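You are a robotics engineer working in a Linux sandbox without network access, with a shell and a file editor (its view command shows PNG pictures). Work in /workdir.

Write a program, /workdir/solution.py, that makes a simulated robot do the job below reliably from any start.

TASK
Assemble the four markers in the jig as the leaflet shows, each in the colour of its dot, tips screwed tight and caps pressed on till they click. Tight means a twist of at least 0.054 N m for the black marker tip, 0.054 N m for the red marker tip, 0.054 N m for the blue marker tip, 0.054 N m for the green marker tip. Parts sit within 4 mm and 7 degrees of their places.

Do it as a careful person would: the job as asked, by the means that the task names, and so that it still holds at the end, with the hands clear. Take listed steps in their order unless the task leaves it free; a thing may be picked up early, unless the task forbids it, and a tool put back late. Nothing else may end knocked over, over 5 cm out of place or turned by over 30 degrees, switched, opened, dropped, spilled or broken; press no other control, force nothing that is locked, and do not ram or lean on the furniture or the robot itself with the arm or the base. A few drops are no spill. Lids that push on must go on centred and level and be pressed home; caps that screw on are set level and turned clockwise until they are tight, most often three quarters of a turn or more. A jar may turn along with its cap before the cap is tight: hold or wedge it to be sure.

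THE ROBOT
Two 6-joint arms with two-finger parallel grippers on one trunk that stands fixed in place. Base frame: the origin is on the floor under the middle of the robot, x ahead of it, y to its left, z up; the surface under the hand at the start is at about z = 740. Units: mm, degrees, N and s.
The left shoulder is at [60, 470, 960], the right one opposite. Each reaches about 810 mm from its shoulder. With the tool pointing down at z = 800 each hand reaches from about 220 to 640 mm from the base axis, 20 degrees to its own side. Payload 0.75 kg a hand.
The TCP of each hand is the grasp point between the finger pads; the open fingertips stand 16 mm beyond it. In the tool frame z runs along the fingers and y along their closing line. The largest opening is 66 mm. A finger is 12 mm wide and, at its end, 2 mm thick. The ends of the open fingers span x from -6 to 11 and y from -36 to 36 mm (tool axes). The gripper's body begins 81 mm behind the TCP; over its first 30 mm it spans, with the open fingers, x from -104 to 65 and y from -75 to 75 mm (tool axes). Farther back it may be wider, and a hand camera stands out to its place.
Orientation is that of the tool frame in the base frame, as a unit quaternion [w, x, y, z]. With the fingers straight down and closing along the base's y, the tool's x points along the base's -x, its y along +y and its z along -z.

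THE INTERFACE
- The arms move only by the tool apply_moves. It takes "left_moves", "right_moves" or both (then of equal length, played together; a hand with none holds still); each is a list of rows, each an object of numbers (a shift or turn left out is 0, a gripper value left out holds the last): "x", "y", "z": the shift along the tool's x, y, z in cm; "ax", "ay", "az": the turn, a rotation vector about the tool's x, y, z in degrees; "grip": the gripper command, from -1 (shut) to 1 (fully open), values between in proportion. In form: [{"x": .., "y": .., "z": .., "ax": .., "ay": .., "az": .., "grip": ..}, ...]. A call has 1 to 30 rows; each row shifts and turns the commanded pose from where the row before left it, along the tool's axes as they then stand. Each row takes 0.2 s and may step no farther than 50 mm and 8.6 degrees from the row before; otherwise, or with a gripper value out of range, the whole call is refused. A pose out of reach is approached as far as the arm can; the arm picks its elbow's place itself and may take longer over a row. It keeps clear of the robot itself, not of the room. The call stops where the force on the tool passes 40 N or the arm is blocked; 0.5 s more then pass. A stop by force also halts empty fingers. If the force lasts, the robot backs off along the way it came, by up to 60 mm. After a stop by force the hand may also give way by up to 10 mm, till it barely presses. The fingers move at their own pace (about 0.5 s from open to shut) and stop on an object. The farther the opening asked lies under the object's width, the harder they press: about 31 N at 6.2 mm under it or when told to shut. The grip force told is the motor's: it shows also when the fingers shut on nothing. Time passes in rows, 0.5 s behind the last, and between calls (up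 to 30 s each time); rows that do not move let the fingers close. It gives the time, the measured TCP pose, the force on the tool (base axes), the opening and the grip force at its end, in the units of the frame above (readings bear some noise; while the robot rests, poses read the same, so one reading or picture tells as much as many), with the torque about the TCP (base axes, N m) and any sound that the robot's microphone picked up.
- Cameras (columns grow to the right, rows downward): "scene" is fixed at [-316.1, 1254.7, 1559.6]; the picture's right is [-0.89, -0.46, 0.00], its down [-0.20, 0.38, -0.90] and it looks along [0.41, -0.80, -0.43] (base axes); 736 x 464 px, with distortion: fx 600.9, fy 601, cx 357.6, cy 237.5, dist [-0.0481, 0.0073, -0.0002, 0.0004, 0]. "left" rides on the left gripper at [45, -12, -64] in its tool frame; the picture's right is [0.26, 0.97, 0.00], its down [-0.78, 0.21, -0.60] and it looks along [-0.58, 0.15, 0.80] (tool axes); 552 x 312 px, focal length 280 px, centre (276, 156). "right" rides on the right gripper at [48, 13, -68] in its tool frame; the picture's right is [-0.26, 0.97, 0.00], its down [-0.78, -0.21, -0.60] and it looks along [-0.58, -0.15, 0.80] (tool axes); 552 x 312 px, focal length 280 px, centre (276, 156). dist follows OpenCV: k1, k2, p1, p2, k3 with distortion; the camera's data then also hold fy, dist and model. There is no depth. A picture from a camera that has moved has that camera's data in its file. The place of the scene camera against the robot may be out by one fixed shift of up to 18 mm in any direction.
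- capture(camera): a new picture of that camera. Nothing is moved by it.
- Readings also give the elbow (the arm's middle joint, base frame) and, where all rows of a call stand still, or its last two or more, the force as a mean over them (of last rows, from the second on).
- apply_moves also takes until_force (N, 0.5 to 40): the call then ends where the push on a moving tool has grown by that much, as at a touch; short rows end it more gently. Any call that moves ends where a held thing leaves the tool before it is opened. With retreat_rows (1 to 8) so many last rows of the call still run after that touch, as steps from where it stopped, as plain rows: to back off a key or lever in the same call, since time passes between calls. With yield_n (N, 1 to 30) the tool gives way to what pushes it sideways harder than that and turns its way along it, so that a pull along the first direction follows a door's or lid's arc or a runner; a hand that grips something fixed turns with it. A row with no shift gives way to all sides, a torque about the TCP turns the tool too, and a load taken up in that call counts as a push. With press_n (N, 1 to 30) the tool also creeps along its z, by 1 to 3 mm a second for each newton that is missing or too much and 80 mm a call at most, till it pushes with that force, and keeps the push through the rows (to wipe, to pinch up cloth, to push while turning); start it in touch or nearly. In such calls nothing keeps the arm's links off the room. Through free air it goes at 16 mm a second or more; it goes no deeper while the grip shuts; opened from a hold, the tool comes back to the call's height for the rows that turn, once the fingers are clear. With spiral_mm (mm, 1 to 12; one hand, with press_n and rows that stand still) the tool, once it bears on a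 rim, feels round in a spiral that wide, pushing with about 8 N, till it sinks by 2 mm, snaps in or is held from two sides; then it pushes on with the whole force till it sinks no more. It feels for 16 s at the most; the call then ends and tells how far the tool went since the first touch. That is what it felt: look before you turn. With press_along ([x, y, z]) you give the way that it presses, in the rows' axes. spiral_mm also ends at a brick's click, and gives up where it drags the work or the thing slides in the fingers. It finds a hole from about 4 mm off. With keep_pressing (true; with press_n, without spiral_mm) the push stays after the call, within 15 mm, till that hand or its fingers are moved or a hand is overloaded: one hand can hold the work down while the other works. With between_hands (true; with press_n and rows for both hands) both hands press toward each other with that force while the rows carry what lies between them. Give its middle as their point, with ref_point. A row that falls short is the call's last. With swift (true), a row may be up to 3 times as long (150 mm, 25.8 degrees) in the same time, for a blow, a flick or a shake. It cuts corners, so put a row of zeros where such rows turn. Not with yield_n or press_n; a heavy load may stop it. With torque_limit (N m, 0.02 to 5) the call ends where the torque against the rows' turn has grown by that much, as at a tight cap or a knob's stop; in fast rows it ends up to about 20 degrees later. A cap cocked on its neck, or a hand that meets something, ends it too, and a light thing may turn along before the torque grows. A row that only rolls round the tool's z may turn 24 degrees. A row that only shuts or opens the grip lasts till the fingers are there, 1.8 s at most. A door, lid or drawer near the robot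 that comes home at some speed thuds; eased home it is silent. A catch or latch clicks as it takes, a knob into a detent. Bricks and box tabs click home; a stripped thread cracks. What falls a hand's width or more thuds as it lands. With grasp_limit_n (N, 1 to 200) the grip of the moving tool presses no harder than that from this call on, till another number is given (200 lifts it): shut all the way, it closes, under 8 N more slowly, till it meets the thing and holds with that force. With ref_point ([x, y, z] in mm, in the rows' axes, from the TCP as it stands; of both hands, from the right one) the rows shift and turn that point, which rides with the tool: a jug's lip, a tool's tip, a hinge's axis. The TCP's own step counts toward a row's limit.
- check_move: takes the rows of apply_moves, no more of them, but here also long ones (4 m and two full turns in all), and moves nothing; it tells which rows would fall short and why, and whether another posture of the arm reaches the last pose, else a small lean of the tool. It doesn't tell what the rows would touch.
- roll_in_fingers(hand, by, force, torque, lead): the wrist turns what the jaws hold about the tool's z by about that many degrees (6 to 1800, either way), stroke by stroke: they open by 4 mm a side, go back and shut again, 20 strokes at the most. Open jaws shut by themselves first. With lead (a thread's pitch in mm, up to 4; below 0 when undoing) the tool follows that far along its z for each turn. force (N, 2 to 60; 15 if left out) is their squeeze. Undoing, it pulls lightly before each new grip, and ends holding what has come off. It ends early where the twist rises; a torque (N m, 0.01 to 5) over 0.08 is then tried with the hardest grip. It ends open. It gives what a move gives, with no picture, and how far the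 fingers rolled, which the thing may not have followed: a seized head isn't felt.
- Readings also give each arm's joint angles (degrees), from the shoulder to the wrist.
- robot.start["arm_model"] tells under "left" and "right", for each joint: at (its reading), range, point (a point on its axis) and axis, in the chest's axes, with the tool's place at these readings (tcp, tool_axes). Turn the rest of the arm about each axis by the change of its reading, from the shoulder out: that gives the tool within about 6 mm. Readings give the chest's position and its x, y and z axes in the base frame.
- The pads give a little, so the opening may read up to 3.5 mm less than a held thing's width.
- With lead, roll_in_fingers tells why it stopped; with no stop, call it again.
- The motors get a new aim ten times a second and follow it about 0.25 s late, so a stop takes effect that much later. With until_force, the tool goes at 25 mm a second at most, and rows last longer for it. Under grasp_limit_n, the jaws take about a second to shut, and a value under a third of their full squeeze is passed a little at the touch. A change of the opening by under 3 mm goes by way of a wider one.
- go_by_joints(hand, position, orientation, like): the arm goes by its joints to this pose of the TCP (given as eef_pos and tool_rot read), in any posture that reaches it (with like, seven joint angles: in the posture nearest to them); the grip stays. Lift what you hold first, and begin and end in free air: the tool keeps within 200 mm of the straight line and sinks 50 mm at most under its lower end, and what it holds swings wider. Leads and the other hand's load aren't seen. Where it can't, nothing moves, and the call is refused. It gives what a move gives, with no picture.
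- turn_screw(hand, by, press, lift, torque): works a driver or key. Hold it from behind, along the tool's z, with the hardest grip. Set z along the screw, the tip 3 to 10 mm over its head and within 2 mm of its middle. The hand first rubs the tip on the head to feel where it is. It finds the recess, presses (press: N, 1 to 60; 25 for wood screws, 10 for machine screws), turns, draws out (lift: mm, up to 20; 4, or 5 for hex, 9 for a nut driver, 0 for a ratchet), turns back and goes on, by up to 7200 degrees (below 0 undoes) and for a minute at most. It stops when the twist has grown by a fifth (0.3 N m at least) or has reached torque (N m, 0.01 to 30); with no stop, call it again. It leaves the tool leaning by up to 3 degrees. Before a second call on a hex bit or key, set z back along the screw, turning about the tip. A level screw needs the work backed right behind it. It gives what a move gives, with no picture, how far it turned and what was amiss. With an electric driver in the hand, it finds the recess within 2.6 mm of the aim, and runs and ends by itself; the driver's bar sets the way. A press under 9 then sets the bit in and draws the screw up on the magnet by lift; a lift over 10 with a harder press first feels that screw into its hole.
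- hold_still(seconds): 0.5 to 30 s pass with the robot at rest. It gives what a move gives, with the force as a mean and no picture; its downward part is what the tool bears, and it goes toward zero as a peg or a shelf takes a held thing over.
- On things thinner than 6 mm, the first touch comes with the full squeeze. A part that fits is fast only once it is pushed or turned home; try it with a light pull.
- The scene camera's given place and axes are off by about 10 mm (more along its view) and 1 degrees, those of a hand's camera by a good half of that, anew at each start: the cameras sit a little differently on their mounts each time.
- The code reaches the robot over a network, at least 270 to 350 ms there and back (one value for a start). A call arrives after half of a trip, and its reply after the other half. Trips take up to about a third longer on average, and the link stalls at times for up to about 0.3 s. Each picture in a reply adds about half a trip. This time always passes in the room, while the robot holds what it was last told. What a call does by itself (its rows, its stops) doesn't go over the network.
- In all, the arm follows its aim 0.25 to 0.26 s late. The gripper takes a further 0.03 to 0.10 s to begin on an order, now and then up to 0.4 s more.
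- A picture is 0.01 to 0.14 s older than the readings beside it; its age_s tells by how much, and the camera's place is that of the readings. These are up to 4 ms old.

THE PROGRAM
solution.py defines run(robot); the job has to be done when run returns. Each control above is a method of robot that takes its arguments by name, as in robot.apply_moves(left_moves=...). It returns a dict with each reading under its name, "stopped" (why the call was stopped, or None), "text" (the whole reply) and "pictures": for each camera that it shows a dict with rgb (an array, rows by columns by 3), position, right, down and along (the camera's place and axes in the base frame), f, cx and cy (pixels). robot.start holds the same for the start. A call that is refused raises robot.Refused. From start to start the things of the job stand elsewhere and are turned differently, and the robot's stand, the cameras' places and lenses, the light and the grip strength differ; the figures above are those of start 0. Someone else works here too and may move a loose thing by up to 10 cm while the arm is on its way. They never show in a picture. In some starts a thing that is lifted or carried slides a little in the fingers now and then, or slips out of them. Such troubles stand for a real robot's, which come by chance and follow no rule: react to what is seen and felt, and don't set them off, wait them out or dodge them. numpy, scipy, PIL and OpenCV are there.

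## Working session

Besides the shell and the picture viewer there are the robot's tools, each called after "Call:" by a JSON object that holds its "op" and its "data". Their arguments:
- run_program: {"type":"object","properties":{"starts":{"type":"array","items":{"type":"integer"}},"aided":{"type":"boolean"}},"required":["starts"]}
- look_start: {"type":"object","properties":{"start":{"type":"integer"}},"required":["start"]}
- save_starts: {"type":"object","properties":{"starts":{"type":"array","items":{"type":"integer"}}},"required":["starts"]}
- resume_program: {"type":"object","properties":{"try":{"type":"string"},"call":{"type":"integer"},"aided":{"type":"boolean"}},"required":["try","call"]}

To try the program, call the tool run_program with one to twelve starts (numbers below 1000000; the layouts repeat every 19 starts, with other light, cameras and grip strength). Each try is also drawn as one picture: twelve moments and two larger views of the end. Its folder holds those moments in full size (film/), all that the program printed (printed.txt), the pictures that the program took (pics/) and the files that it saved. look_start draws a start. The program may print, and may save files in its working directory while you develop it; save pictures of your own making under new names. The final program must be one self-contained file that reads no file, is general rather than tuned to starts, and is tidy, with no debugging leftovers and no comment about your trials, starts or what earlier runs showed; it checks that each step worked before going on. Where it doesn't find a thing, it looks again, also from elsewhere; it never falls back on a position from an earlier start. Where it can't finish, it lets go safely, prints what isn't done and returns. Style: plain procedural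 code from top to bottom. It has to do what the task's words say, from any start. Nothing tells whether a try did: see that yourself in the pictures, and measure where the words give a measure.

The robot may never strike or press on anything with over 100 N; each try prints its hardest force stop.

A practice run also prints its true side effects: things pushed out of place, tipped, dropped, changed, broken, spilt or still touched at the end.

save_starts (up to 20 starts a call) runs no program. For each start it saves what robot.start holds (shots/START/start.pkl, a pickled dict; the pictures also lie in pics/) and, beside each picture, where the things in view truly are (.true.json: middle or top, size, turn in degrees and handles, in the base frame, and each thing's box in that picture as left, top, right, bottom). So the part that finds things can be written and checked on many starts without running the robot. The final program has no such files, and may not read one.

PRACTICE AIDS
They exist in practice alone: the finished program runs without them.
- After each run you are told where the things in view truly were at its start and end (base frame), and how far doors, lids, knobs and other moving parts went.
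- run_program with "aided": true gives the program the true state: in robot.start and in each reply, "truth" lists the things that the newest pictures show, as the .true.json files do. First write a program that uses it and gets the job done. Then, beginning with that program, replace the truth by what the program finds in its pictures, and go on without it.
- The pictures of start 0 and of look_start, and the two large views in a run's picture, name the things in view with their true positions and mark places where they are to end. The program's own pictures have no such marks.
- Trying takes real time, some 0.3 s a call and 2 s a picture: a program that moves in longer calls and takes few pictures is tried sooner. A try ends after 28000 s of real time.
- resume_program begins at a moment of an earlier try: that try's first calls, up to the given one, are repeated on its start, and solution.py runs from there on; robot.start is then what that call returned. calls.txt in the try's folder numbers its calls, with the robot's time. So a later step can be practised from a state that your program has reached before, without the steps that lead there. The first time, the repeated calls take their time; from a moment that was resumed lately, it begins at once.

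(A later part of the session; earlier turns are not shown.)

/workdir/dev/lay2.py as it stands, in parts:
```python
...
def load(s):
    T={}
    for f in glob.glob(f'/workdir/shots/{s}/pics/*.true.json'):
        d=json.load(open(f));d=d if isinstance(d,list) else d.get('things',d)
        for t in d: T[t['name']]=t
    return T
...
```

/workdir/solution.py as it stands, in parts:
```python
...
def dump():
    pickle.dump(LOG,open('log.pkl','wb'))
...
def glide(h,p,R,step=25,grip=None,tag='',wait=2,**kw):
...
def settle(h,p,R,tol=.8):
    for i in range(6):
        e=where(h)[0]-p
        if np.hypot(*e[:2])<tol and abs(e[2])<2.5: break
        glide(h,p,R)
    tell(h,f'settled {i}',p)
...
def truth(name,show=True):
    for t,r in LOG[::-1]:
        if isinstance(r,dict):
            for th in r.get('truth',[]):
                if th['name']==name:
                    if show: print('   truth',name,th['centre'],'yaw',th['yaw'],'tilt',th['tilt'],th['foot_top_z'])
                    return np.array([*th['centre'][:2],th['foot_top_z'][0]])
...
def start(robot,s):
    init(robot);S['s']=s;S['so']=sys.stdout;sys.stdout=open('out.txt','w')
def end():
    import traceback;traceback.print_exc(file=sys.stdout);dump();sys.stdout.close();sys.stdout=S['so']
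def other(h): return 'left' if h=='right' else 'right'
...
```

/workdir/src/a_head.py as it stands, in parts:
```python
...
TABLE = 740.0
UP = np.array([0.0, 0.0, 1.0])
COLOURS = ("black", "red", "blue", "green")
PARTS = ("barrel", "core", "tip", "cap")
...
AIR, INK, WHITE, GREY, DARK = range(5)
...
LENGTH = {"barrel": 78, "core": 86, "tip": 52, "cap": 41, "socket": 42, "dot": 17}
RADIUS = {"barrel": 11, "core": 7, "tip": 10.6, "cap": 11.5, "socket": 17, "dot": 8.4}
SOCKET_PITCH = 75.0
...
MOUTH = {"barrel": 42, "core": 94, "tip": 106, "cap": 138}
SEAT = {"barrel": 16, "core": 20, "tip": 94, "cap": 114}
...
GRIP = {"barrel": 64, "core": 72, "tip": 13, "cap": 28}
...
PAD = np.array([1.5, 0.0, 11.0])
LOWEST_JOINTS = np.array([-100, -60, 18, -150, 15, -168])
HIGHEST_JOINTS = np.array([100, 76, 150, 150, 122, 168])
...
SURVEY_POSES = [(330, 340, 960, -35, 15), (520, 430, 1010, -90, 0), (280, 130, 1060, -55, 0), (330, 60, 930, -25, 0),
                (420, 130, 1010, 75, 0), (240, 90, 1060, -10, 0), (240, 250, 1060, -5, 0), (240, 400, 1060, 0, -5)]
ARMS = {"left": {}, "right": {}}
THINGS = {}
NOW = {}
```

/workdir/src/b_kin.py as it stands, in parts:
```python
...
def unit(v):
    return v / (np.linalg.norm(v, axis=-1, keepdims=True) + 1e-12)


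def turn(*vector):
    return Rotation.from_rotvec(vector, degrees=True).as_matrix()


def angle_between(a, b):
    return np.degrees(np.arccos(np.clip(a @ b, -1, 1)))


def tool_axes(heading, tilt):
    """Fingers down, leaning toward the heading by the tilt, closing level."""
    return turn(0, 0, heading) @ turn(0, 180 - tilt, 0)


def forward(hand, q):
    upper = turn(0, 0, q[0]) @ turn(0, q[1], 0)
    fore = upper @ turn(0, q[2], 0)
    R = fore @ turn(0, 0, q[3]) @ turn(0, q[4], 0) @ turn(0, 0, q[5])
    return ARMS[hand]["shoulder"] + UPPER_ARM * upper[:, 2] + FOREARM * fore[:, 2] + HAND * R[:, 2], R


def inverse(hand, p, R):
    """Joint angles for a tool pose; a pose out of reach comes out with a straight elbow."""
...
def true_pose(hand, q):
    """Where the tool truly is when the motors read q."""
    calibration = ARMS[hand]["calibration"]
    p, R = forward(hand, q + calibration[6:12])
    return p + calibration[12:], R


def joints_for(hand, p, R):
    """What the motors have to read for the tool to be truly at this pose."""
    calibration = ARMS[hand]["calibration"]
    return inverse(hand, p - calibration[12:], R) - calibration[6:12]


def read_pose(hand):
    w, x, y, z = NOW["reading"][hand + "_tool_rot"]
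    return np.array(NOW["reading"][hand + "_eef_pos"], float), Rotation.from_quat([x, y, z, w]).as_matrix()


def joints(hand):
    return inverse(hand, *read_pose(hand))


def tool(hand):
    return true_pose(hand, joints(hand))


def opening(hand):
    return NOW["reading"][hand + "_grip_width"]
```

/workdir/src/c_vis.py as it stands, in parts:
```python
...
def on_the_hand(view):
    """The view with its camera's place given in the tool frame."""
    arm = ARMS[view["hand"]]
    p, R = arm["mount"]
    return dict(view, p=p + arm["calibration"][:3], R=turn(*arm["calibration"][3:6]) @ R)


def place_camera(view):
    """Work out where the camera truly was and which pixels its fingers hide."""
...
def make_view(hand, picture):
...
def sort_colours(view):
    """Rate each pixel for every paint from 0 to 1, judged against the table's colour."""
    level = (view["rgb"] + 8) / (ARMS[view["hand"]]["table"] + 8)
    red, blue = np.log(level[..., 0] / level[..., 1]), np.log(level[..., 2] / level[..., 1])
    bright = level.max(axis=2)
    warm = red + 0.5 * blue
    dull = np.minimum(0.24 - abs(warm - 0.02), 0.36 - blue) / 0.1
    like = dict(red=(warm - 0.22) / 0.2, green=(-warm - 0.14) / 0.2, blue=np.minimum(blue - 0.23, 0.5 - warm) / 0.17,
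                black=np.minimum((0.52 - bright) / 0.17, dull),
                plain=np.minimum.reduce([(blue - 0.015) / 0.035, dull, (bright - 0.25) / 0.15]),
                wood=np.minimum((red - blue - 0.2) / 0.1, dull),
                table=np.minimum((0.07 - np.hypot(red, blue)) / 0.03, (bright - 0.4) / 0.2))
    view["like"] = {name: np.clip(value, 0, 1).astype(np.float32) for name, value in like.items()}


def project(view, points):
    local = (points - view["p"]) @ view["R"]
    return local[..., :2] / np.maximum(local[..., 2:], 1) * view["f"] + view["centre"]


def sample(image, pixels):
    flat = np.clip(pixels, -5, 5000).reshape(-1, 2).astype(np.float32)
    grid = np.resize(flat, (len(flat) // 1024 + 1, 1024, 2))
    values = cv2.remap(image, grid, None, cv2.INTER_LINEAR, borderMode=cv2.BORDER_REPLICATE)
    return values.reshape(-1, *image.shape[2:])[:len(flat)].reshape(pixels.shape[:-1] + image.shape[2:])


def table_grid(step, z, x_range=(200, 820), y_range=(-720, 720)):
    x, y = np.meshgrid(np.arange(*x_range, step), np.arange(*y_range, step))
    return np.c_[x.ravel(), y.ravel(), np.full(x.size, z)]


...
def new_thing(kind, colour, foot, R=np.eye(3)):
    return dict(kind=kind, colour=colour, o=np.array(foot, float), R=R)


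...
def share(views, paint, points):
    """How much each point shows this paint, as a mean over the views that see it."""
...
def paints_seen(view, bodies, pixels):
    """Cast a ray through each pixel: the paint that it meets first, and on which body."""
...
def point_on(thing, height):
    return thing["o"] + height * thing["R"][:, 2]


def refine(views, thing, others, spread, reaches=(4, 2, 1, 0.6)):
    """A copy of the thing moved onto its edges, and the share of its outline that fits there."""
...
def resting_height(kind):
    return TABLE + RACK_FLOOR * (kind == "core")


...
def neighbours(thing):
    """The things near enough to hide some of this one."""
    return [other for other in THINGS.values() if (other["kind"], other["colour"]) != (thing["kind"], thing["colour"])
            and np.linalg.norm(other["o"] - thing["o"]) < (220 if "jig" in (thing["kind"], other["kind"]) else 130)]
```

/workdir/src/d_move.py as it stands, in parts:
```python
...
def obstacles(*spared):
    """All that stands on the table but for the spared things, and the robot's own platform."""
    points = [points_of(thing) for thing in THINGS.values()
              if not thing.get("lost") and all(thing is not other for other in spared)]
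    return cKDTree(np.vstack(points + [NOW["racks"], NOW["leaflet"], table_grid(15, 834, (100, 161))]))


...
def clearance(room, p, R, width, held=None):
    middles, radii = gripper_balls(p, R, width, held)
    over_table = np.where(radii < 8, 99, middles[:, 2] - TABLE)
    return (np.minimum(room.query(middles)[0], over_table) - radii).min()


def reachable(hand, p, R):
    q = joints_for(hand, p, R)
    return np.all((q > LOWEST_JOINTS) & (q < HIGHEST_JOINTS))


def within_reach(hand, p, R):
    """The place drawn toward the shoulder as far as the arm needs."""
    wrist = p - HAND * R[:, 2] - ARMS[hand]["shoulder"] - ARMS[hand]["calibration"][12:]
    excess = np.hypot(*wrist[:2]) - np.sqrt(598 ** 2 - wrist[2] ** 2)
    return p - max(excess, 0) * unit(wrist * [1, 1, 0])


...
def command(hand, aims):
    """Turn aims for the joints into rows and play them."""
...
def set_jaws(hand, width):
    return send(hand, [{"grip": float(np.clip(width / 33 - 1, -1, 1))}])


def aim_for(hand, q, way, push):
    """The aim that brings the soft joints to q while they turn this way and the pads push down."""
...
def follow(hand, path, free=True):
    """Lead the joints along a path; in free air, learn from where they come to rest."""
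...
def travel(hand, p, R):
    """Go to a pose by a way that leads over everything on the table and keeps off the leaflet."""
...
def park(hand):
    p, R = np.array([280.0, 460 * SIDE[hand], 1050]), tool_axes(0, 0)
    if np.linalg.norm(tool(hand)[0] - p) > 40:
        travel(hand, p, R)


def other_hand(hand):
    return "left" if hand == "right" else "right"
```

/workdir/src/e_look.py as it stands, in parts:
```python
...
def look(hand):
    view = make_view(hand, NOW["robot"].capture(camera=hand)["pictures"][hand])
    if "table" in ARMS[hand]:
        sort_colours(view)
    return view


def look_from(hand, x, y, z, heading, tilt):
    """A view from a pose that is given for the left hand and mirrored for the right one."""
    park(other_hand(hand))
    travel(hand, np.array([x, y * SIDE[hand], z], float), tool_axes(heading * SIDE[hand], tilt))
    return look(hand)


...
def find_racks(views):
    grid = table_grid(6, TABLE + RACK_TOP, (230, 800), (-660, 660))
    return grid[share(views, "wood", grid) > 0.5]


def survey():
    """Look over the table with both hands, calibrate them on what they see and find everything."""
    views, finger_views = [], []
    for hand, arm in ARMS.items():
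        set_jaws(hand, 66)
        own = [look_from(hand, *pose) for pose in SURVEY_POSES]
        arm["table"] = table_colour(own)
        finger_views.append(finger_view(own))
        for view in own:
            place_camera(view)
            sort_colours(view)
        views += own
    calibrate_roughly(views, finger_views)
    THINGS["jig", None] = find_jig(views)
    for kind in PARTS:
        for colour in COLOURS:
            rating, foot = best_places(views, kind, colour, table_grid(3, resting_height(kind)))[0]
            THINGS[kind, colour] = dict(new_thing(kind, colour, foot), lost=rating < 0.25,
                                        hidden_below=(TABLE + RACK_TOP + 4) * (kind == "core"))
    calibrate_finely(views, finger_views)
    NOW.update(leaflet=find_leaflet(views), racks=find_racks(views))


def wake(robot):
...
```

View /workdir/dev/m.png

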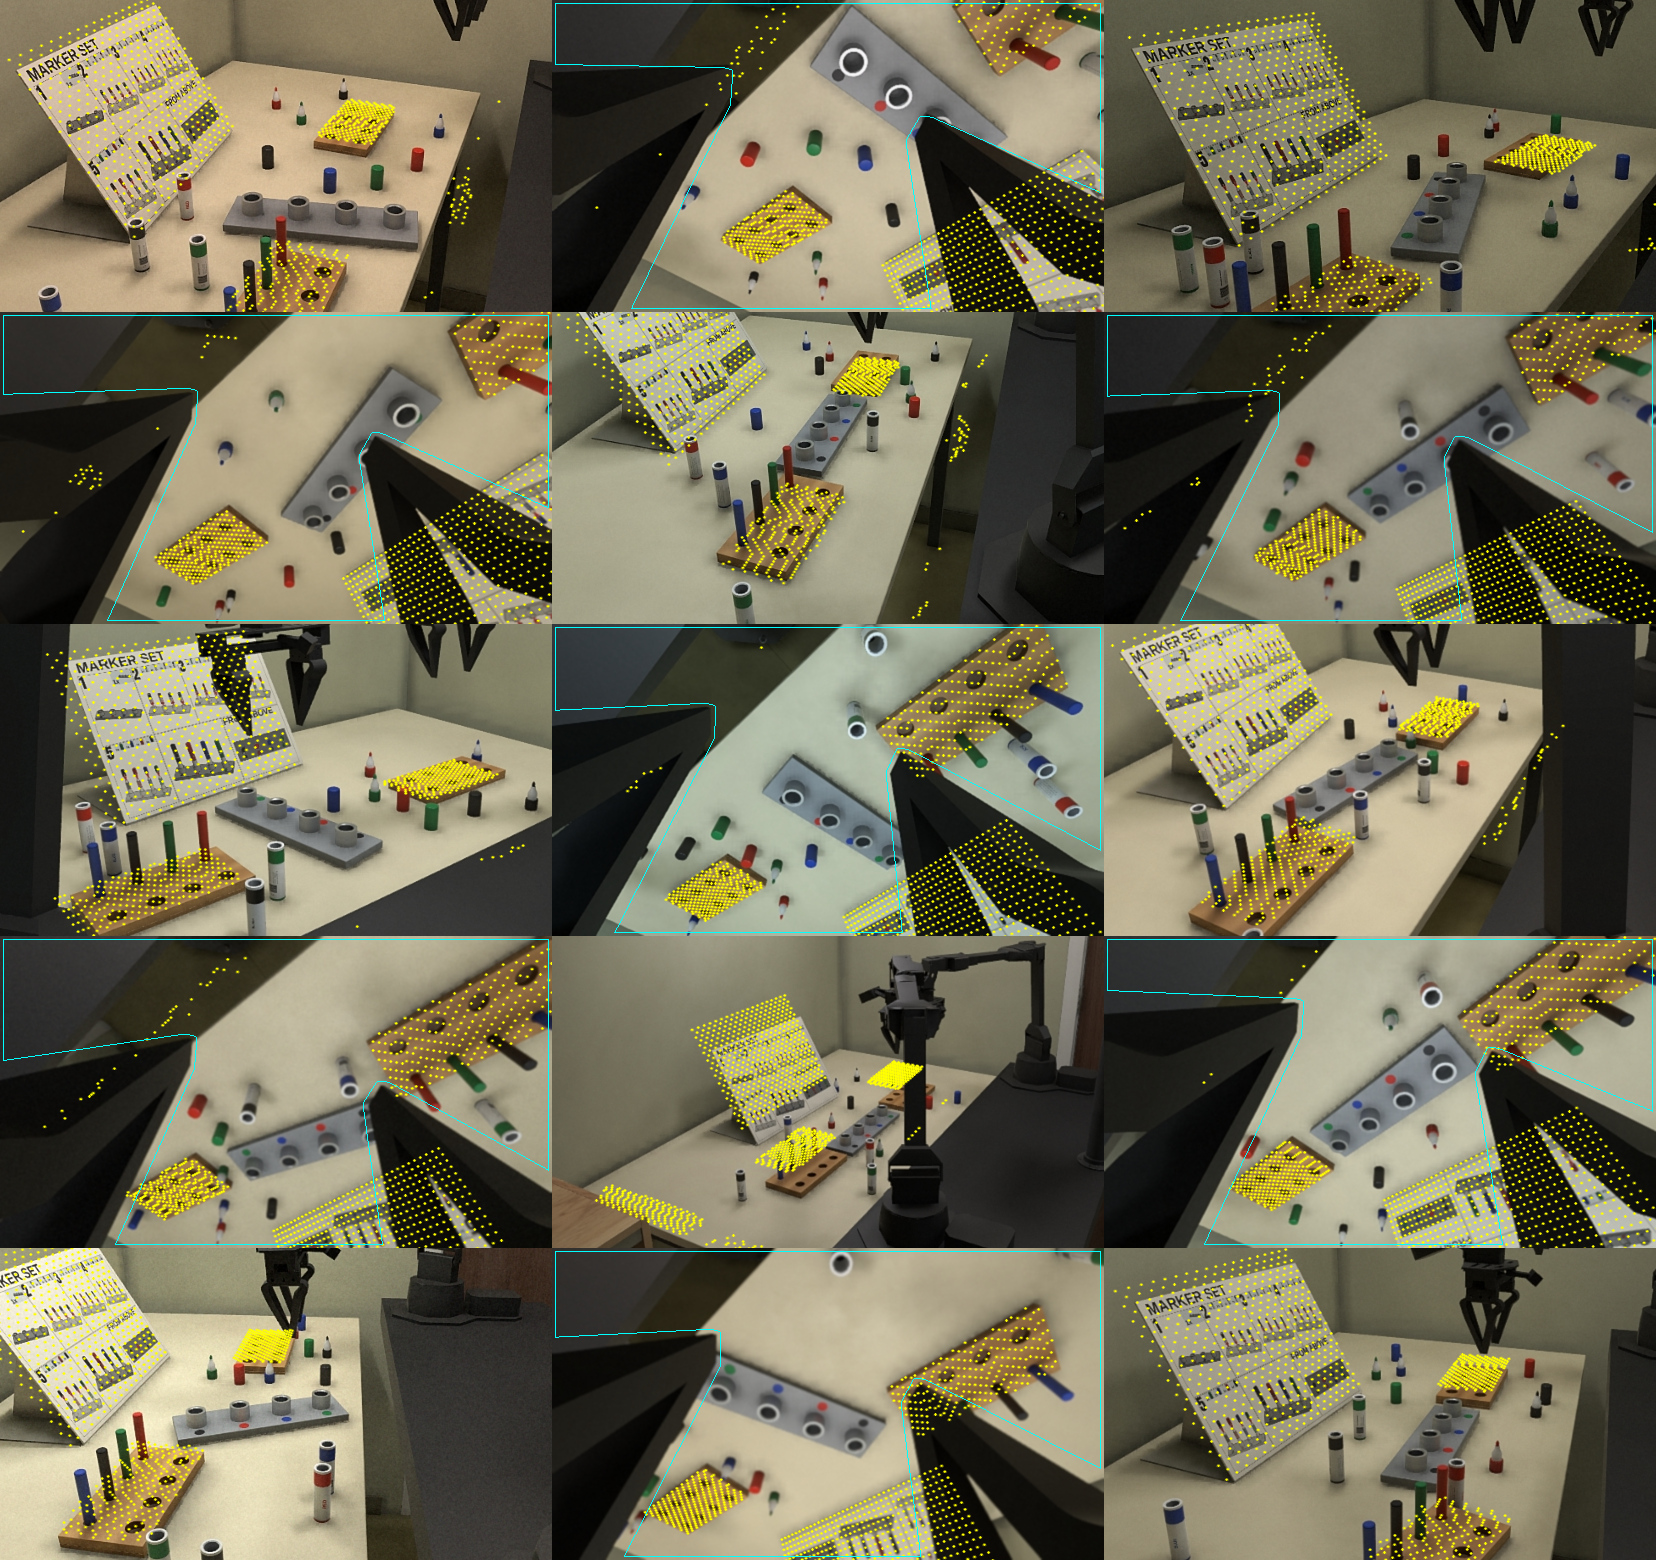

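```bash
cd /workdir && python3 - <<'EOF'
s=open('src/c_vis.py').read()
s=s.replace('wood=np.minimum((red - blue - 0.2) / 0.1, dull),','wood=np.minimum.reduce([(red - blue - 0.2) / 0.1, dull, (bright - 0.35) / 0.15]),')
open('src/c_vis.py','w').write(s)
s=open('src/e_look.py').read()
s=s.replace('''def survey():''','''def find_bare_table(views):
    """Spots near the middle that have bare table all around."""
    spots = table_grid(15, TABLE, (260, 600), (-400, 401))
    around = spots[:, None] + table_grid(20, 0, (-20, 21), (-20, 21))
    return spots[share(views, "table", around).min(axis=1) > 0.4]


def survey():''')
s=s.replace('racks=find_racks(views))','racks=find_racks(views), bare=find_bare_table(views))')
s=s.replace('''    view = make_view(hand, NOW''','''    view = ARMS[hand]["view"] = make_view(hand, NOW''')
open('src/e_look.py','w').write(s)
EOF
cat > src/f_plan.py <<'EOF'


# ---------------------------------------------------------------- planning

def seat_of(kind, colour):
    jig = THINGS["jig", None]
    return jig["o"] + jig["R"] @ [(COLOURS.index(colour) - 1.5) * SOCKET_PITCH, 0, SEAT[kind]]


def marker(colour):
    """The parts that are in this colour's socket."""
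    return [THINGS[kind, colour] for kind in PARTS if THINGS[kind, colour].get("fitted")]


def jaw_width(kind):
    return 2 * RADIUS[kind] + 16


def best_stance(hand, room, point, headings, tilt, width):
    """The best way to have the pads at a point with this tilt, as (cost, tool axes)."""
    best = np.inf, None
    for heading in headings:
        R = tool_axes(heading, tilt)
        p = point - R @ PAD
        if all(reachable(hand, p + shift, R) for shift in (0, 40 * UP, -HOVER * R[:, 2])):
            gap = min(clearance(room, p - back * R[:, 2], R, width) for back in (0, HOVER / 2, HOVER))
            q = joints_for(hand, p, R)
            cost = np.sum(np.square([tilt / 12, max(0, 16 - gap) / 4, max(0, 40 - q[2]) / 10, q[3] / 50, q[5] / 90]))
            if gap > 2 and cost < best[0]:
                best = cost, R
    return best


def plan_carry(part, foot, steepest):
    """How to take a part and stand it on its foot at a place: (cost, hand, axes there, axes here)."""
    axis, width = part["R"][:, 2], jaw_width(part["kind"])
    lean, bearing = angle_between(axis, UP), np.degrees(np.arctan2(axis[1], axis[0]))
    holds = [(ALL_ROUND, 0)] if lean < 8 else [([bearing], lean), ([bearing + 180], -lean)]
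    room = obstacles(part, *marker(part["colour"]))
    best = np.inf, None, None, None
    for hand in ARMS:
        for tilt in sorted(range(-55, 56, 5), key=abs):
            for headings, swing in holds:
                if abs(tilt + swing) <= steepest and (tilt ** 2 + (tilt + swing) ** 2) / 144 < best[0]:
                    take = best_stance(hand, room, point_on(part, GRIP[part["kind"]]), headings, tilt, width)
                    if take[0] < best[0]:
                        put = best_stance(hand, room, foot + UP * GRIP[part["kind"]], ALL_ROUND, tilt + swing, width)
                        if take[0] + put[0] < best[0]:
                            best = take[0] + put[0], hand, take[1], put[1]
    return best


def free_spots(part):
    """Places on the bare table with room around them and near both arms, the best first."""
    spots = NOW["bare"]
    room = obstacles(part).query(spots + 20 * UP)[0]
    farthest = np.max([np.linalg.norm((spots - arm["shoulder"])[:, :2], axis=1) for arm in ARMS.values()], axis=0)
    order = np.argsort(np.maximum(farthest, 560) / 2 - np.minimum(room, 70))
    return spots[order[room[order] > 30]]


def stroke_pose(centre, heading, tilt):
    R = tool_axes(heading, tilt)
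    return centre - R @ (PAD * [tilt > 0, 1, 1]), R


def plan_strokes(tip):
    """The hand, the tilt and the falling headings for the longest clockwise strokes round a tip."""
    room, centre = obstacles(*marker(tip["colour"])), point_on(tip, GRIP["tip"])
    best = np.inf, None, None, None
    for hand, arm in ARMS.items():
        outward = centre - arm["shoulder"]
        for tilt in range(0, 66, 5):
            run, last = [], None
            for heading in np.degrees(np.arctan2(outward[1], outward[0])) - np.arange(-155, 156, 5):
                p, R = stroke_pose(centre, heading, tilt)
                q = joints_for(hand, p, R)
                good = reachable(hand, p, R) and q[2] > 26 and clearance(room, p, R, jaw_width("tip")) > 8
                run = (run if run and abs(q - last).max() < 20 else []) + [heading] if good else []
                last = q
                if len(run) > 3 and 220 / len(run) + tilt / 6 < best[0]:
                    best = 220 / len(run) + tilt / 6, hand, tilt, run
    return best
EOF
cat > src/g_do.py <<'EOF'


# ---------------------------------------------------------------- keeping track

def carried(hand):
    """The held part in the base frame, as a list of one or none."""
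    held, (p, R) = ARMS[hand]["held"], tool(hand)
    return [dict(held, o=p + R @ held["o"], R=R @ held["R"])] if held else []


def sight(view, thing, rise=1.5):
    """Correct a thing's place from a view; False where it is not about there."""
    spread = [10, 10, rise, 0, 0, 5]
    found, quality = refine([view], thing, neighbours(thing) + carried(view["hand"]), spread)
    if quality > 0.4:
        thing.update(found)
    return quality > 0.4


def holds(hand, kind):
    return abs(opening(hand) - 2 * RADIUS[kind] + 1.2) < 3


def sight_held(view):
    """Correct how the held part lies in the fingers; False where it does not show there."""
    arm = ARMS[view["hand"]]
    found, quality = refine([on_the_hand(view)], arm["held"], [], [2, 0.5, 3, 1, 5, 0.5], (3, 1.5, 0.8, 0.6))
    if quality > 0.3:
        arm["held"] = found
    return quality > 0.3


def find_again(part):
    raise RuntimeError("lost")


# ---------------------------------------------------------------- handling

def pick(hand, part, R):
    """Take a part with the tool turned so; False where that came to nothing."""
    kind = part["kind"]
    park(other_hand(hand))
    set_jaws(hand, jaw_width(kind))
    travel(hand, point_on(part, GRIP[kind]) - R @ PAD - HOVER * R[:, 2], R)
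    for tolerance in (1.5, 1.0):
        if not sight(look(hand), part):
            part["lost"] = True
            return False
        if not settle(hand, point_on(part, GRIP[kind]) - R @ PAD, R, PAD, tolerance):
            return False
    set_jaws(hand, 0)
    if not holds(hand, kind):
        set_jaws(hand, jaw_width(kind))
        return False
    p, R = tool(hand)
    axis = part["R"][:, 2] @ R
    held = new_thing(kind, part["colour"], (part["o"] - p) @ R * [1, 0, 1], turn(0, np.degrees(np.arctan2(axis[0], axis[2])), 0))
    ARMS[hand]["held"] = held
    part.update(lost=True, hidden_below=0)
    return glide(hand, p + 35 * UP, R, 8) and holds(hand, kind)


def holding_pose(hand, R, foot):
    """The tool pose near these axes that has the held part upright with its foot at a place."""
    held = ARMS[hand]["held"]
    axis = R @ held["R"][:, 2]
    R = turn(*unit(np.cross(axis, UP)) * angle_between(axis, UP)) @ R
    return foot - R @ held["o"], R


def viewpoint(hand, p, R, mouth):
    """A place near p from which the camera sees the mouth past the fingers and the held part."""
    view, held, room = dict(ARMS[hand]["view"], opening=opening(hand)), ARMS[hand]["held"], obstacles()
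    place_camera(view)
    view = on_the_hand(view)
    ring = mouth + [(19 * np.cos(a), 19 * np.sin(a), 0) for a in np.arange(12) * np.pi / 6]
    places = p + np.vstack([table_grid(10, z, (-150, 151), (-150, 151)) for z in (0, 25, 50)])
    pixels = project(view, (ring - places[:, None]) @ R).reshape(-1, 2)
    seen = (sample(view["free"], pixels) > 0.9) & (paints_seen(view, [held], pixels)[0] == AIR)
    for place in places[np.argsort(np.linalg.norm(places - p, axis=1) - 300 * seen.reshape(-1, 12).mean(axis=1))]:
        if reachable(hand, place, R) and clearance(room, place, R, opening(hand), held) > 15:
            return place
    return p


def let_go(hand, part):
    """Open, take the part to stand where it was held and draw back."""
    part.update(o=carried(hand)[0]["o"], R=np.eye(3), lost=False)
    ARMS[hand]["held"] = None
    set_jaws(hand, jaw_width(part["kind"]))
    p, R = tool(hand)
    glide(hand, within_reach(hand, p - HOVER * R[:, 2], R), R, 12)


def set_down(hand, part, R, spot):
    """Stand the held part on the table."""
    travel(hand, *holding_pose(hand, R, spot + 30 * UP))
    if holds(hand, part["kind"]):
        sight_held(look(hand))
        p, R = holding_pose(hand, R, spot)
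        settle(hand, p + 5 * UP, R, PAD, 3)
        glide(hand, p - 2 * UP, R, 3, free=False)
        let_go(hand, part)
        part["o"][2] = TABLE


def insert(hand, part, R):
    """Put the held part into or onto its marker."""
    kind, colour = part["kind"], part["colour"]
    base = THINGS[{"barrel": ("jig", None), "cap": ("tip", colour)}.get(kind, ("barrel", colour))]

    def mouth():
        foot = seat_of(kind, colour) if kind == "barrel" else base["o"]
        return foot + UP * (MOUTH[kind] - SEAT.get(base["kind"], SEAT["barrel"]))

    for attempt in range(6):
        p, R = holding_pose(hand, R, mouth() + 22 * UP)
        travel(hand, viewpoint(hand, p, R, mouth()), R)
        if not holds(hand, kind):
            return
        view = look(hand)
        sight_held(view)
        if not sight(view, base):
            raise RuntimeError("base lost")
        p, R = holding_pose(hand, R, mouth())
        glide(hand, p + 18 * UP, R, 10)
        settle(hand, p + 4 * UP, R, ARMS[hand]["held"]["o"], 0.5)
        look(hand)
        glide(hand, p - 7 * UP, R, 3, free=False)
        if tool(hand)[0][2] > p[2] - 3.5:
            glide(hand, p + 18 * UP, R, 8)
            continue
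        NOW["heard"] = ""
        depth = MOUTH[kind] - SEAT[kind] - {"barrel": 2, "core": 11, "tip": 2, "cap": 0}[kind]
        glide(hand, p - depth * UP, R, 4, free=False)
        if kind == "cap":
            q = joints_for(hand, p - depth * UP, R)
            for push in (10, 16, 24):
                command(hand, [aim_for(hand, q, 0, push * s) for s in (0.3, 0.6, 1, 1, 1, 0.5, 0)])
                if "snap" in NOW["heard"]:
                    break
        let_go(hand, part)
        part.update(fitted=True, o=mouth() + UP * (SEAT[kind] - MOUTH[kind] + 4 * (kind == "tip")))
        if not sight(look(hand), part):
            part.update(fitted=False, lost=True)
        return
    raise RuntimeError("will not go in")


def stroke(hand, path, push):
    """Grip the tip, turn it along the path while pushing down and let go; the twist at the end."""
    set_jaws(hand, 0)
    twist = None
    if holds(hand, "tip"):
        ways = np.clip(np.diff(path, axis=0) / 0.05, -1, 1).round(3)
        aims = [aim_for(hand, path[0], 0, push * s) for s in (0.4, 0.8, 1)]
        if command(hand, aims + [aim_for(hand, q, way, push) for q, way in zip(path[1:], ways)]):
            along = read_pose(hand)[1][:, 2]
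            twist = np.dot(NOW["reading"][hand + "_moment"], along) / along[2]
            command(hand, [aim_for(hand, path[-1], 0, push * s) for s in (0.5, 0)])
    set_jaws(hand, 34)
    return twist


def screw(tip):
    _, hand, tilt, headings = plan_strokes(tip)
    if hand is None:
        raise RuntimeError("no strokes")
    headings = np.linspace(headings[0], headings[-1], int((headings[0] - headings[-1]) / (8 if tilt else 18)) + 2)
    park(other_hand(hand))
    set_jaws(hand, jaw_width("tip"))
    p, R = stroke_pose(point_on(tip, GRIP["tip"]), headings[0], tilt)
    travel(hand, within_reach(hand, p - HOVER * R[:, 2], R), R)
    sight(look(hand), tip)
    settle(hand, *stroke_pose(point_on(tip, GRIP["tip"]), headings[0], tilt), PAD, 2)
    turned = 0
    while turned < 1400:
        sight(look(hand), tip)
        poses = [stroke_pose(point_on(tip, GRIP["tip"]), heading, tilt) for heading in headings]
        settle(hand, *poses[0])
        path = [joints_for(hand, *pose) for pose in poses]
        stroke(hand, path, 12 if turned < 900 else 25)
        follow(hand, path[-2::-1])
        turned += headings[0] - headings[-1]
    p, R = tool(hand)
    glide(hand, within_reach(hand, p - HOVER * R[:, 2], R), R, 12)
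    sight(look(hand), tip)


def fit(part):
    """Bring a part to its place in the jig."""
    for _ in range(8):
        if part["lost"]:
            find_again(part)
        _, hand, take, put = plan_carry(part, seat_of(part["kind"], part["colour"]), 35)
        if hand:
            if pick(hand, part, take):
                insert(hand, part, put)
        else:
            for spot in free_spots(part)[:20]:
                _, hand, take, put = plan_carry(part, spot, 70)
                if hand:
                    break
            if pick(hand, part, take):
                set_down(hand, part, put, spot)
        ARMS[hand]["held"] = None
        if part.get("fitted"):
            return
    raise RuntimeError("too many tries")


def run(robot):
    wake(robot)
    survey()
    for kind in PARTS:
        for colour in COLOURS:
            fit(THINGS[kind, colour])
            if kind == "tip":
                screw(THINGS[kind, colour])
    for hand in ARMS:
        park(hand)
EOF
python3 - <<'EOF'
s=open('/workdir/src/a_head.py').read()
s=s.replace('''LOWEST_JOINTS =''','''HOVER = 60.0
ALL_ROUND = range(0, 360, 15)
LOWEST_JOINTS =''')
open('/workdir/src/a_head.py','w').write(s)
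s=open('/workdir/src/c_vis.py').read()
s=s.replace('''            and np.linalg.norm(other["o"] - thing["o"]) <''','''            and not other.get("lost") and np.linalg.norm(other["o"] - thing["o"]) <''')
open('/workdir/src/c_vis.py','w').write(s)
EOF
cat > src/z_dev.py <<'EOF'


# ================================================================ development log (not in the final file)
import pickle, sys, copy, traceback, time, types
LOG = []; OUT = []; TR = {}; DEV = dict(n=0, rel={})
def fmt(x):
    if isinstance(x, dict): return f"{x.get('colour')}-{x['kind']}" if 'kind' in x else 'view'
    if isinstance(x, np.ndarray):
        if x.shape == (3, 3): return f"<h{np.degrees(np.arctan2(-x[0,1], x[1,1])):.0f} t{angle_between(-x[:,2], UP):.0f}>"
        return '[' + ' '.join(f'{v:.1f}' for v in x.ravel()[:8]) + ']'
    if isinstance(x, (tuple, list)): return '(' + ' '.join(fmt(v) for v in (x if len(x) < 6 else [x[0], x[-1]])) + ')'
    return f'{x:.3g}' if isinstance(x, float) else str(x)
def say(*a):
    OUT.append(f"{DEV['n']:4d} {NOW['reading']['clock']:6.1f} " + ' '.join(fmt(x) for x in a))
def tru(thing):
    t = TR.get((thing['kind'], thing['colour']))
    return f"T{'' if t['n'] == DEV['n'] else '(old)'} {[int(v) for v in t['centre'][:2]]} z{t['foot_top_z'][0]:.0f} y{t['yaw']:.0f} t{t['tilt']:.0f}" if t else ''
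def wrap_robot(robot):
    def call(name):
        def f(**kw):
            r = getattr(robot, name)(**kw); DEV['n'] += 1
            for th in r.get('truth', []):
                n = th['name'].split(); TR[n[-1], n[0] if len(n) > 2 else None] = dict(th, n=DEV['n'])
            LOG.append((name, DEV['n'], {k: v for k, v in r.items() if k != 'pictures'}))
            odd = {k: v for k, v in r.items() if k not in robot.start and 'joints allow' not in k and 'mean force' not in k and k != 'truth'}
            if r.get('stopped') or odd: say('!!', r.get('stopped'), str(odd)[:200])
            return r
        return f
    return types.SimpleNamespace(start=robot.start, Refused=robot.Refused, **{n: call(n) for n in ('apply_moves', 'capture', 'hold_still', 'check_move')})
def trace(name, before=None, after=None):
    if name not in globals(): return
    f = globals()[name]
    def g(*a, **k):
        s = before(*a, **k) if before else None
        r = f(*a, **k)
        if after: after(r, s, *a, **k)
        return r
    globals()[name] = g
def state():
    return copy.deepcopy(({h: {k: v for k, v in a.items() if k != 'view'} for h, a in ARMS.items()}, THINGS, {k: v for k, v in NOW.items() if k != 'robot'}))
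def slim(v): return {k: x for k, x in v.items() if k not in ('rgb', 'light', 'like', 'free', 'room')}
def after_look(r, s, hand): r['n'] = DEV['n']; LOG.append(('view', DEV['n'], slim(r), copy.deepcopy(THINGS), copy.deepcopy(ARMS[hand]['held'])))
def after_refine(r, s, views, thing, others, spread, *a):
    LOG.append(('refine', DEV['n'], [slim(v) for v in views], copy.deepcopy(thing), copy.deepcopy(others), spread, a, copy.deepcopy(r))); DEV['q'] = r[1]
def after_sight(r, s, view, thing, *a, **k):
    rel = ''
    b, t = TR.get(('barrel', thing['colour'])), TR.get(('tip', thing['colour']))
    if thing['kind'] == 'tip' and thing.get('fitted') and b and t and b['n'] == t['n'] == DEV['n']: rel = f"rel {(b['yaw'] - t['yaw']) % 360:.0f} barrel y{b['yaw']:.0f} z{b['foot_top_z'][0]:.0f}"
    say('  sight', thing, bool(r), f"q{DEV['q']:.2f}", thing['o'], 'd', thing['o'] - s, tru(thing), rel)
def pitch(h): return np.degrees(np.arctan2(h['R'][0, 2], -h['R'][2, 2]))
def after_held(r, s, view):
    h = ARMS[view['hand']]['held']; say('  held', h, bool(r), f"q{DEV['q']:.2f}", h['o'], 'd', h['o'] - s['o'], f'dpitch {pitch(h) - pitch(s):.1f}', 'mid', point_on(carried(view['hand'])[0], LENGTH[h['kind']] / 2), tru(h))
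def after_follow(r, s, hand, path, free=True, *a, **k): LOG.append(('follow', DEV['n'], hand, s, np.array(path), joints(hand), free, r))
def after_settle(r, s, hand, p, R, point=PAD, tol=1.0):
    a, b = tool(hand); say('  settle', DEV['n'] - s, a + b @ point - p - R @ point)
def after_glide(r, s, hand, p, R, pace=15, free=True):
    if not free: say('  touch', tool(hand)[0] - p, 'F', np.array(NOW['reading'][hand + '_ft_force']))
def after_command(r, s, hand, aims, *a, **k): LOG.append(('command', DEV['n'], hand, aims[-1], joints(hand)))
def after_stroke(r, s, hand, path, push, *a):
    rd = [x for x in LOG if x[0] == 'apply_moves'][-3][2]; c = [x for x in LOG if x[0] == 'command'][-2]
    LOG.append(('stroke', DEV['n'], hand, np.array(path), push, rd, c, r))
    (a, A), (b, B) = true_pose(hand, c[4]), true_pose(hand, path[-1])
    say('  stroke', push, 'twist', r, 'F', np.array(rd[hand + '_ft_force']), 'off', a - b, 'dq', c[4] - path[-1], 'w', rd[hand + '_grip_width'], rd[hand + '_grip_force'])
trace('look', None, after_look); trace('refine', None, after_refine)
trace('sight', lambda v, t, *a, **k: t['o'].copy(), after_sight)
trace('sight_held', lambda v: dict(ARMS[v['hand']]['held']), after_held)
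trace('follow', lambda h, *a, **k: (joints(h), ARMS[h]['bias'].copy(), ARMS[h]['friction'].copy()), after_follow)
trace('settle', lambda *a, **k: DEV['n'], after_settle); trace('glide', None, after_glide); trace('command', None, after_command)
trace('stroke', None, after_stroke)
for _n in ('plan_carry', 'plan_strokes', 'pick', 'find_again', 'find_jig_again'):
    trace(_n, None, lambda r, s, *a, _n=_n, **k: say(' ' + _n, *a, '->', r))
for _n in ('insert', 'set_down'):
    trace(_n, lambda *a, _n=_n, **k: say(' ' + _n, *a))
for _n in ('fit', 'screw'):
    trace(_n, lambda part, _n=_n: (say(_n.upper(), part), LOG.append(('state', DEV['n'], state()))))
_run = run
def run(robot):
    LOG.append(('start', 0, {k: v for k, v in robot.start.items() if k != 'pictures'})); t0 = time.process_time()
    try:
        _run(wrap_robot(robot))
    except BaseException:
        OUT.append(traceback.format_exc()); print(OUT[-1][-300:])
    finally:
        OUT.append(f'cpu {time.process_time() - t0:.0f}')
        LOG.append(('state', DEV['n'], state()))
        open('out.txt', 'w').write('\n'.join(OUT) + '\n'); pickle.dump(LOG, open('log.pkl', 'wb'))
EOF
cat > dev/build.sh <<'EOF'
# build.sh [final] : concatenates the sources into solution.py
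cd /workdir
if [ "$1" = final ]; then cat src/[a-x]_*.py > solution.py; else cat src/[a-x]_*.py $1 src/z_dev.py > solution.py; fi
python3 -m py_compile solution.py && wc -l solution.py
EOF
cat > dev/fake.py <<'EOF'
# a kinematic stand-in for the robot, with the true layout in place of vision: finds crashes, reach and clearance faults
import sys,glob,pickle,types,time,traceback
for f in sorted(glob.glob('/workdir/src/[a-x]_*.py')): exec(compile(open(f).read(),f,'exec'))
np.set_printoptions(suppress=True,linewidth=220,precision=1)
TRUTH=pickle.load(open('/workdir/dev/truth.pkl','rb'))
try: LEAF=pickle.load(open('/workdir/dev/leaf.pkl','rb'))
except Exception: LEAF={}
F={}
def apply_moves(**kw):
    (k,rows),=kw.items();h=k[:-6];r=dict(F['r']);p,R=F[h];assert 0<len(rows)<=30
    for row in rows:
        d=np.array([row.get(a,0) for a in 'xyz'])*10;s=np.array([row.get(a,0) for a in ('ax','ay','az')],float)
        assert np.linalg.norm(d)<=50 and (np.linalg.norm(s)<=8.6 or (not d.any() and not s[:2].any() and abs(s[2])<=24)),row
        q0=inverse(h,p,R);p=p+R@d;R=R@turn(*s);q=inverse(h,p,R);F['t']+=.2
        if abs(q-q0).max()>30 or q[2]<8 or q[4]<6: F['warn'].append(f'joints {F["now"]} {q0} {q}')
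        if 'grip' in row: r[h+'_grip_width']=max(33*(row['grip']+1),2*RADIUS[F['now'][0]]-1.2)
        if 'racks' in NOW:
            if F.get('key')!=(key:=str([(t.get('lost'),t.get('fitted')) for t in THINGS.values()])+str(F['now'])): F['key']=key;F['room']=obstacles(THINGS[F['now']],*marker(F['now'][1]))
            c=clearance(F['room'],*forward(h,q-aim_for(h,q,0,0)+q),r[h+'_grip_width'])
            if c<F['c'][0]: F['c']=(round(c,1),F['now'])
    F[h]=(p,R);F['t']+=.9;F['n']+=1;q=q1=inverse(h,p,R)
    for _ in range(4): q1=q+1.4*np.sin(np.radians(q1[1]))*np.eye(6)[1]
    p,R=forward(h,q1);x=Rotation.from_matrix(R).as_quat();r[h+'_eef_pos']=p.round(1);r[h+'_tool_rot']=x[[3,0,1,2]].round(3);r[h+'_moment']=[0,0,.11];r['heard']='snap';F['r']=r
    return r
def look(hand):
    F['pics']+=1
    v=ARMS[hand]['view']=dict(hand=hand,q=joints(hand),opening=opening(hand),f=280,centre=np.array([276,156.]),rgb=np.zeros((312,552,3)));return v
sight=lambda *a,**k:True
sight_held=lambda *a,**k:True
def survey():
    for h in ARMS:
        for pose in SURVEY_POSES: look_from(h,*pose)
    T=TRUTH[F['s']];rk=[np.zeros((0,3))]
    for n,t in T.items():
        w=n.split()
        if w[-1]=='jig': THINGS['jig',None]=new_thing('jig',None,[*t['centre'][:2],TABLE],turn(0,0,t['yaw']))
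        elif w[-1] in PARTS: THINGS[w[-1],w[0]]=dict(new_thing(w[-1],w[0],[*t['centre'][:2],resting_height(w[-1])]),lost=False)
    for k in PARTS:
        for i,c in enumerate(COLOURS): THINGS.setdefault((k,c),dict(new_thing(k,c,[300+60*i,650*(1 if k in PARTS[:2] else -1),TABLE]),lost=False))
    lf,rk,bare=LEAF.get(F['s'],(np.array([[900.,0,740]]),np.zeros((0,3)),table_grid(15,TABLE,(290,600),(-130,131))))
    NOW.update(leaflet=lf,racks=rk,bare=bare)
_pc=plan_carry;_ps=plan_strokes
def plan_carry(part,*a):
    F['now']=(part['kind'],part['colour']);r=_pc(part,*a);F['o'].append(f"{r[1][0]}{angle_between(-r[3][:,2],UP):.0f}" if r[1] else '*');return r
def plan_strokes(t):
    r=_ps(t);F['o'].append(f"[{r[1][0]}{r[2]}:{r[3][0]-r[3][-1]:.0f}]");return r
if __name__=='__main__':
  for s in map(int,sys.argv[1:]):
    st=pickle.load(open(f'/workdir/shots/{s}/start.pkl','rb'));F.update(r=st,s=s,t=0,n=0,pics=0,o=[],warn=[],now=('barrel','black'),c=(99,),key=None);NOW.clear();NOW['reading']=st
    for h in ARMS: F[h]=read_pose(h)
    t=time.time()
    try: run(types.SimpleNamespace(start=st,apply_moves=apply_moves,Refused=KeyboardInterrupt))
    except Exception: traceback.print_exc()
    print(s,f"cpu {time.time()-t:.0f} t {F['t']:.0f} calls {F['n']} pics {F['pics']}",F['c'],*F['o'],len(F['warn']),F['warn'][:1],flush=True)
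EOF
export OMP_NUM_THREADS=1 OPENBLAS_NUM_THREADS=1; python3 dev/fake.py 3
```

```text
3 cpu 2 t 481 calls 194 pics 65 (np.float64(-63.6), ('core', 'green')) l0 l5 l15 l30 l0 l5 l15 l30 0 []Traceback (most recent call last):
  File "/workdir/dev/fake.py", line 52, in <module>
    try: run(types.SimpleNamespace(start=st,apply_moves=apply_moves,Refused=KeyboardInterrupt))
         ~~~^^^^^^^^^^^^^^^^^^^^^^^^^^^^^^^^^^^^^^^^^^^^^^^^^^^^^^^^^^^^^^^^^^^^^^^^^^^^^^^^^^^
  File "/workdir/src/g_do.py", line 217, in run
    fit(THINGS[kind, colour])
    ~~~^^^^^^^^^^^^^^^^^^^^^^
  File "/workdir/src/g_do.py", line 198, in fit
    insert(hand, part, put)
    ~~~~~~^^^^^^^^^^^^^^^^^
  File "/workdir/src/g_do.py", line 147, in insert
    raise RuntimeError("will not go in")
RuntimeError: will not go in
```

```bash
cd /workdir && export OMP_NUM_THREADS=1 OPENBLAS_NUM_THREADS=1; cat > /tmp/dbg.py <<'EOF'
s=open('/workdir/dev/fake.py').read().replace("if __name__=='__main__':","""_f=follow
def follow(h,path,free=True):
    r=_f(h,path,free)
    if F['now']==('core','green'): print(F['n'],len(path),path[-1],joints(h),ARMS[h]['bias'],tool(h)[0],F['c'][0])
    return r
if 1:""")
exec(s)
EOF
python3 /tmp/dbg.py 3 2>&1 | head -14
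```

```text
107 14 [-15.9  12.7 120.4 -36.1  24.4  59.3] [-15.9  12.6 120.4 -36.2  24.3  59.5] [ 0.   0.  -0.   0.1  0.  -0.1] [406.1 321.1 880.5] 7.7
108 5 [-18.6  24.7 117.3 -51.   16.7  73.1] [-18.6  24.7 117.2 -50.8  16.7  73. ] [ 0.  0. -0.  0.  0. -0.] [427.2 299.9 828.4] 7.7
110 5 [-18.6  19.2 115.8 -37.   21.7  58.3] [-18.5  19.2 115.8 -37.   21.8  58.3] [ 0.  0. -0. -0. -0. -0.] [427.3 299.9 863.5] 7.7
111 19 [-60.1  57.3  35.4   0.   57.4  -0.1] [-60.1  57.3  35.3   0.1  57.5  -0.1] [ 0. -0.  0. -0. -0. -0.] [388.  -99.  938.4] 7.7
112 7 [-55.   75.9   0.   -2.6  74.2   5.1] [-55.   75.9  12.   -2.6  74.1   5.1] [ 0.   0.  -0.5 -0.  -0.  -0. ] [430.4 -73.9 855.2] 7.7
113 5 [-55.   73.    8.6  -2.7  68.6   5.3] [-55.   73.   11.9  -2.7  68.6   5.3] [ 0. -0. -1. -0. -0. -0.] [443.2 -92.2 897.1] 7.7
114 2 [-55.   73.    8.6  -2.7  68.6   5.3] [-55.   73.   11.8  -2.8  68.7   5.4] [ 0.  -0.1 -1.5 -0.  -0.1 -0. ] [443.3 -92.3 897.5] 7.7
115 2 [-55.   73.    8.6  -2.7  68.6   5.3] [-55.   72.9  12.1  -2.7  68.4   5.2] [ 0. -0. -2. -0. -0. -0.] [443.4 -92.4 898. ] 7.7
116 2 [-55.   73.    8.6  -2.7  68.6   5.3] [-55.   73.   11.8  -2.7  68.7   5.3] [ 0.  -0.  -2.5 -0.  -0.1 -0. ] [443.2 -92.2 897.3] 7.7
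117 2 [-55.   73.    8.6  -2.7  68.6   5.3] [-55.   72.9  12.1  -2.7  68.4   5.4] [ 0. -0. -3. -0. -0. -0.] [443.4 -92.4 897.8] 7.7
118 2 [-55.   73.    8.6  -2.7  68.6   5.3] [-55.   73.   11.9  -2.7  68.6   5.3] [ 0.  -0.  -3.5 -0.  -0.  -0. ] [443.2 -92.2 897.2] 7.7
119 2 [-55.   73.    8.6  -2.7  68.6   5.3] [-55.   72.7  12.4  -2.7  68.3   5.4] [ 0.   0.1 -4.  -0.   0.1 -0. ] [443.3 -92.3 897.6] 7.7
120 2 [-55.   73.    8.6  -2.7  68.6   5.3] [-55.   72.9  12.3  -2.7  68.5   5.3] [ 0.   0.1 -4.5 -0.   0.1 -0. ] [443.  -91.8 896.1] 7.7
121 2 [-55.   73.    8.6  -2.7  68.6   5.3] [-55.   73.2  11.8  -2.6  68.9   5.2] [ 0.  0. -5. -0. -0. -0.] [442.9 -91.7 895.7] 7.7
```

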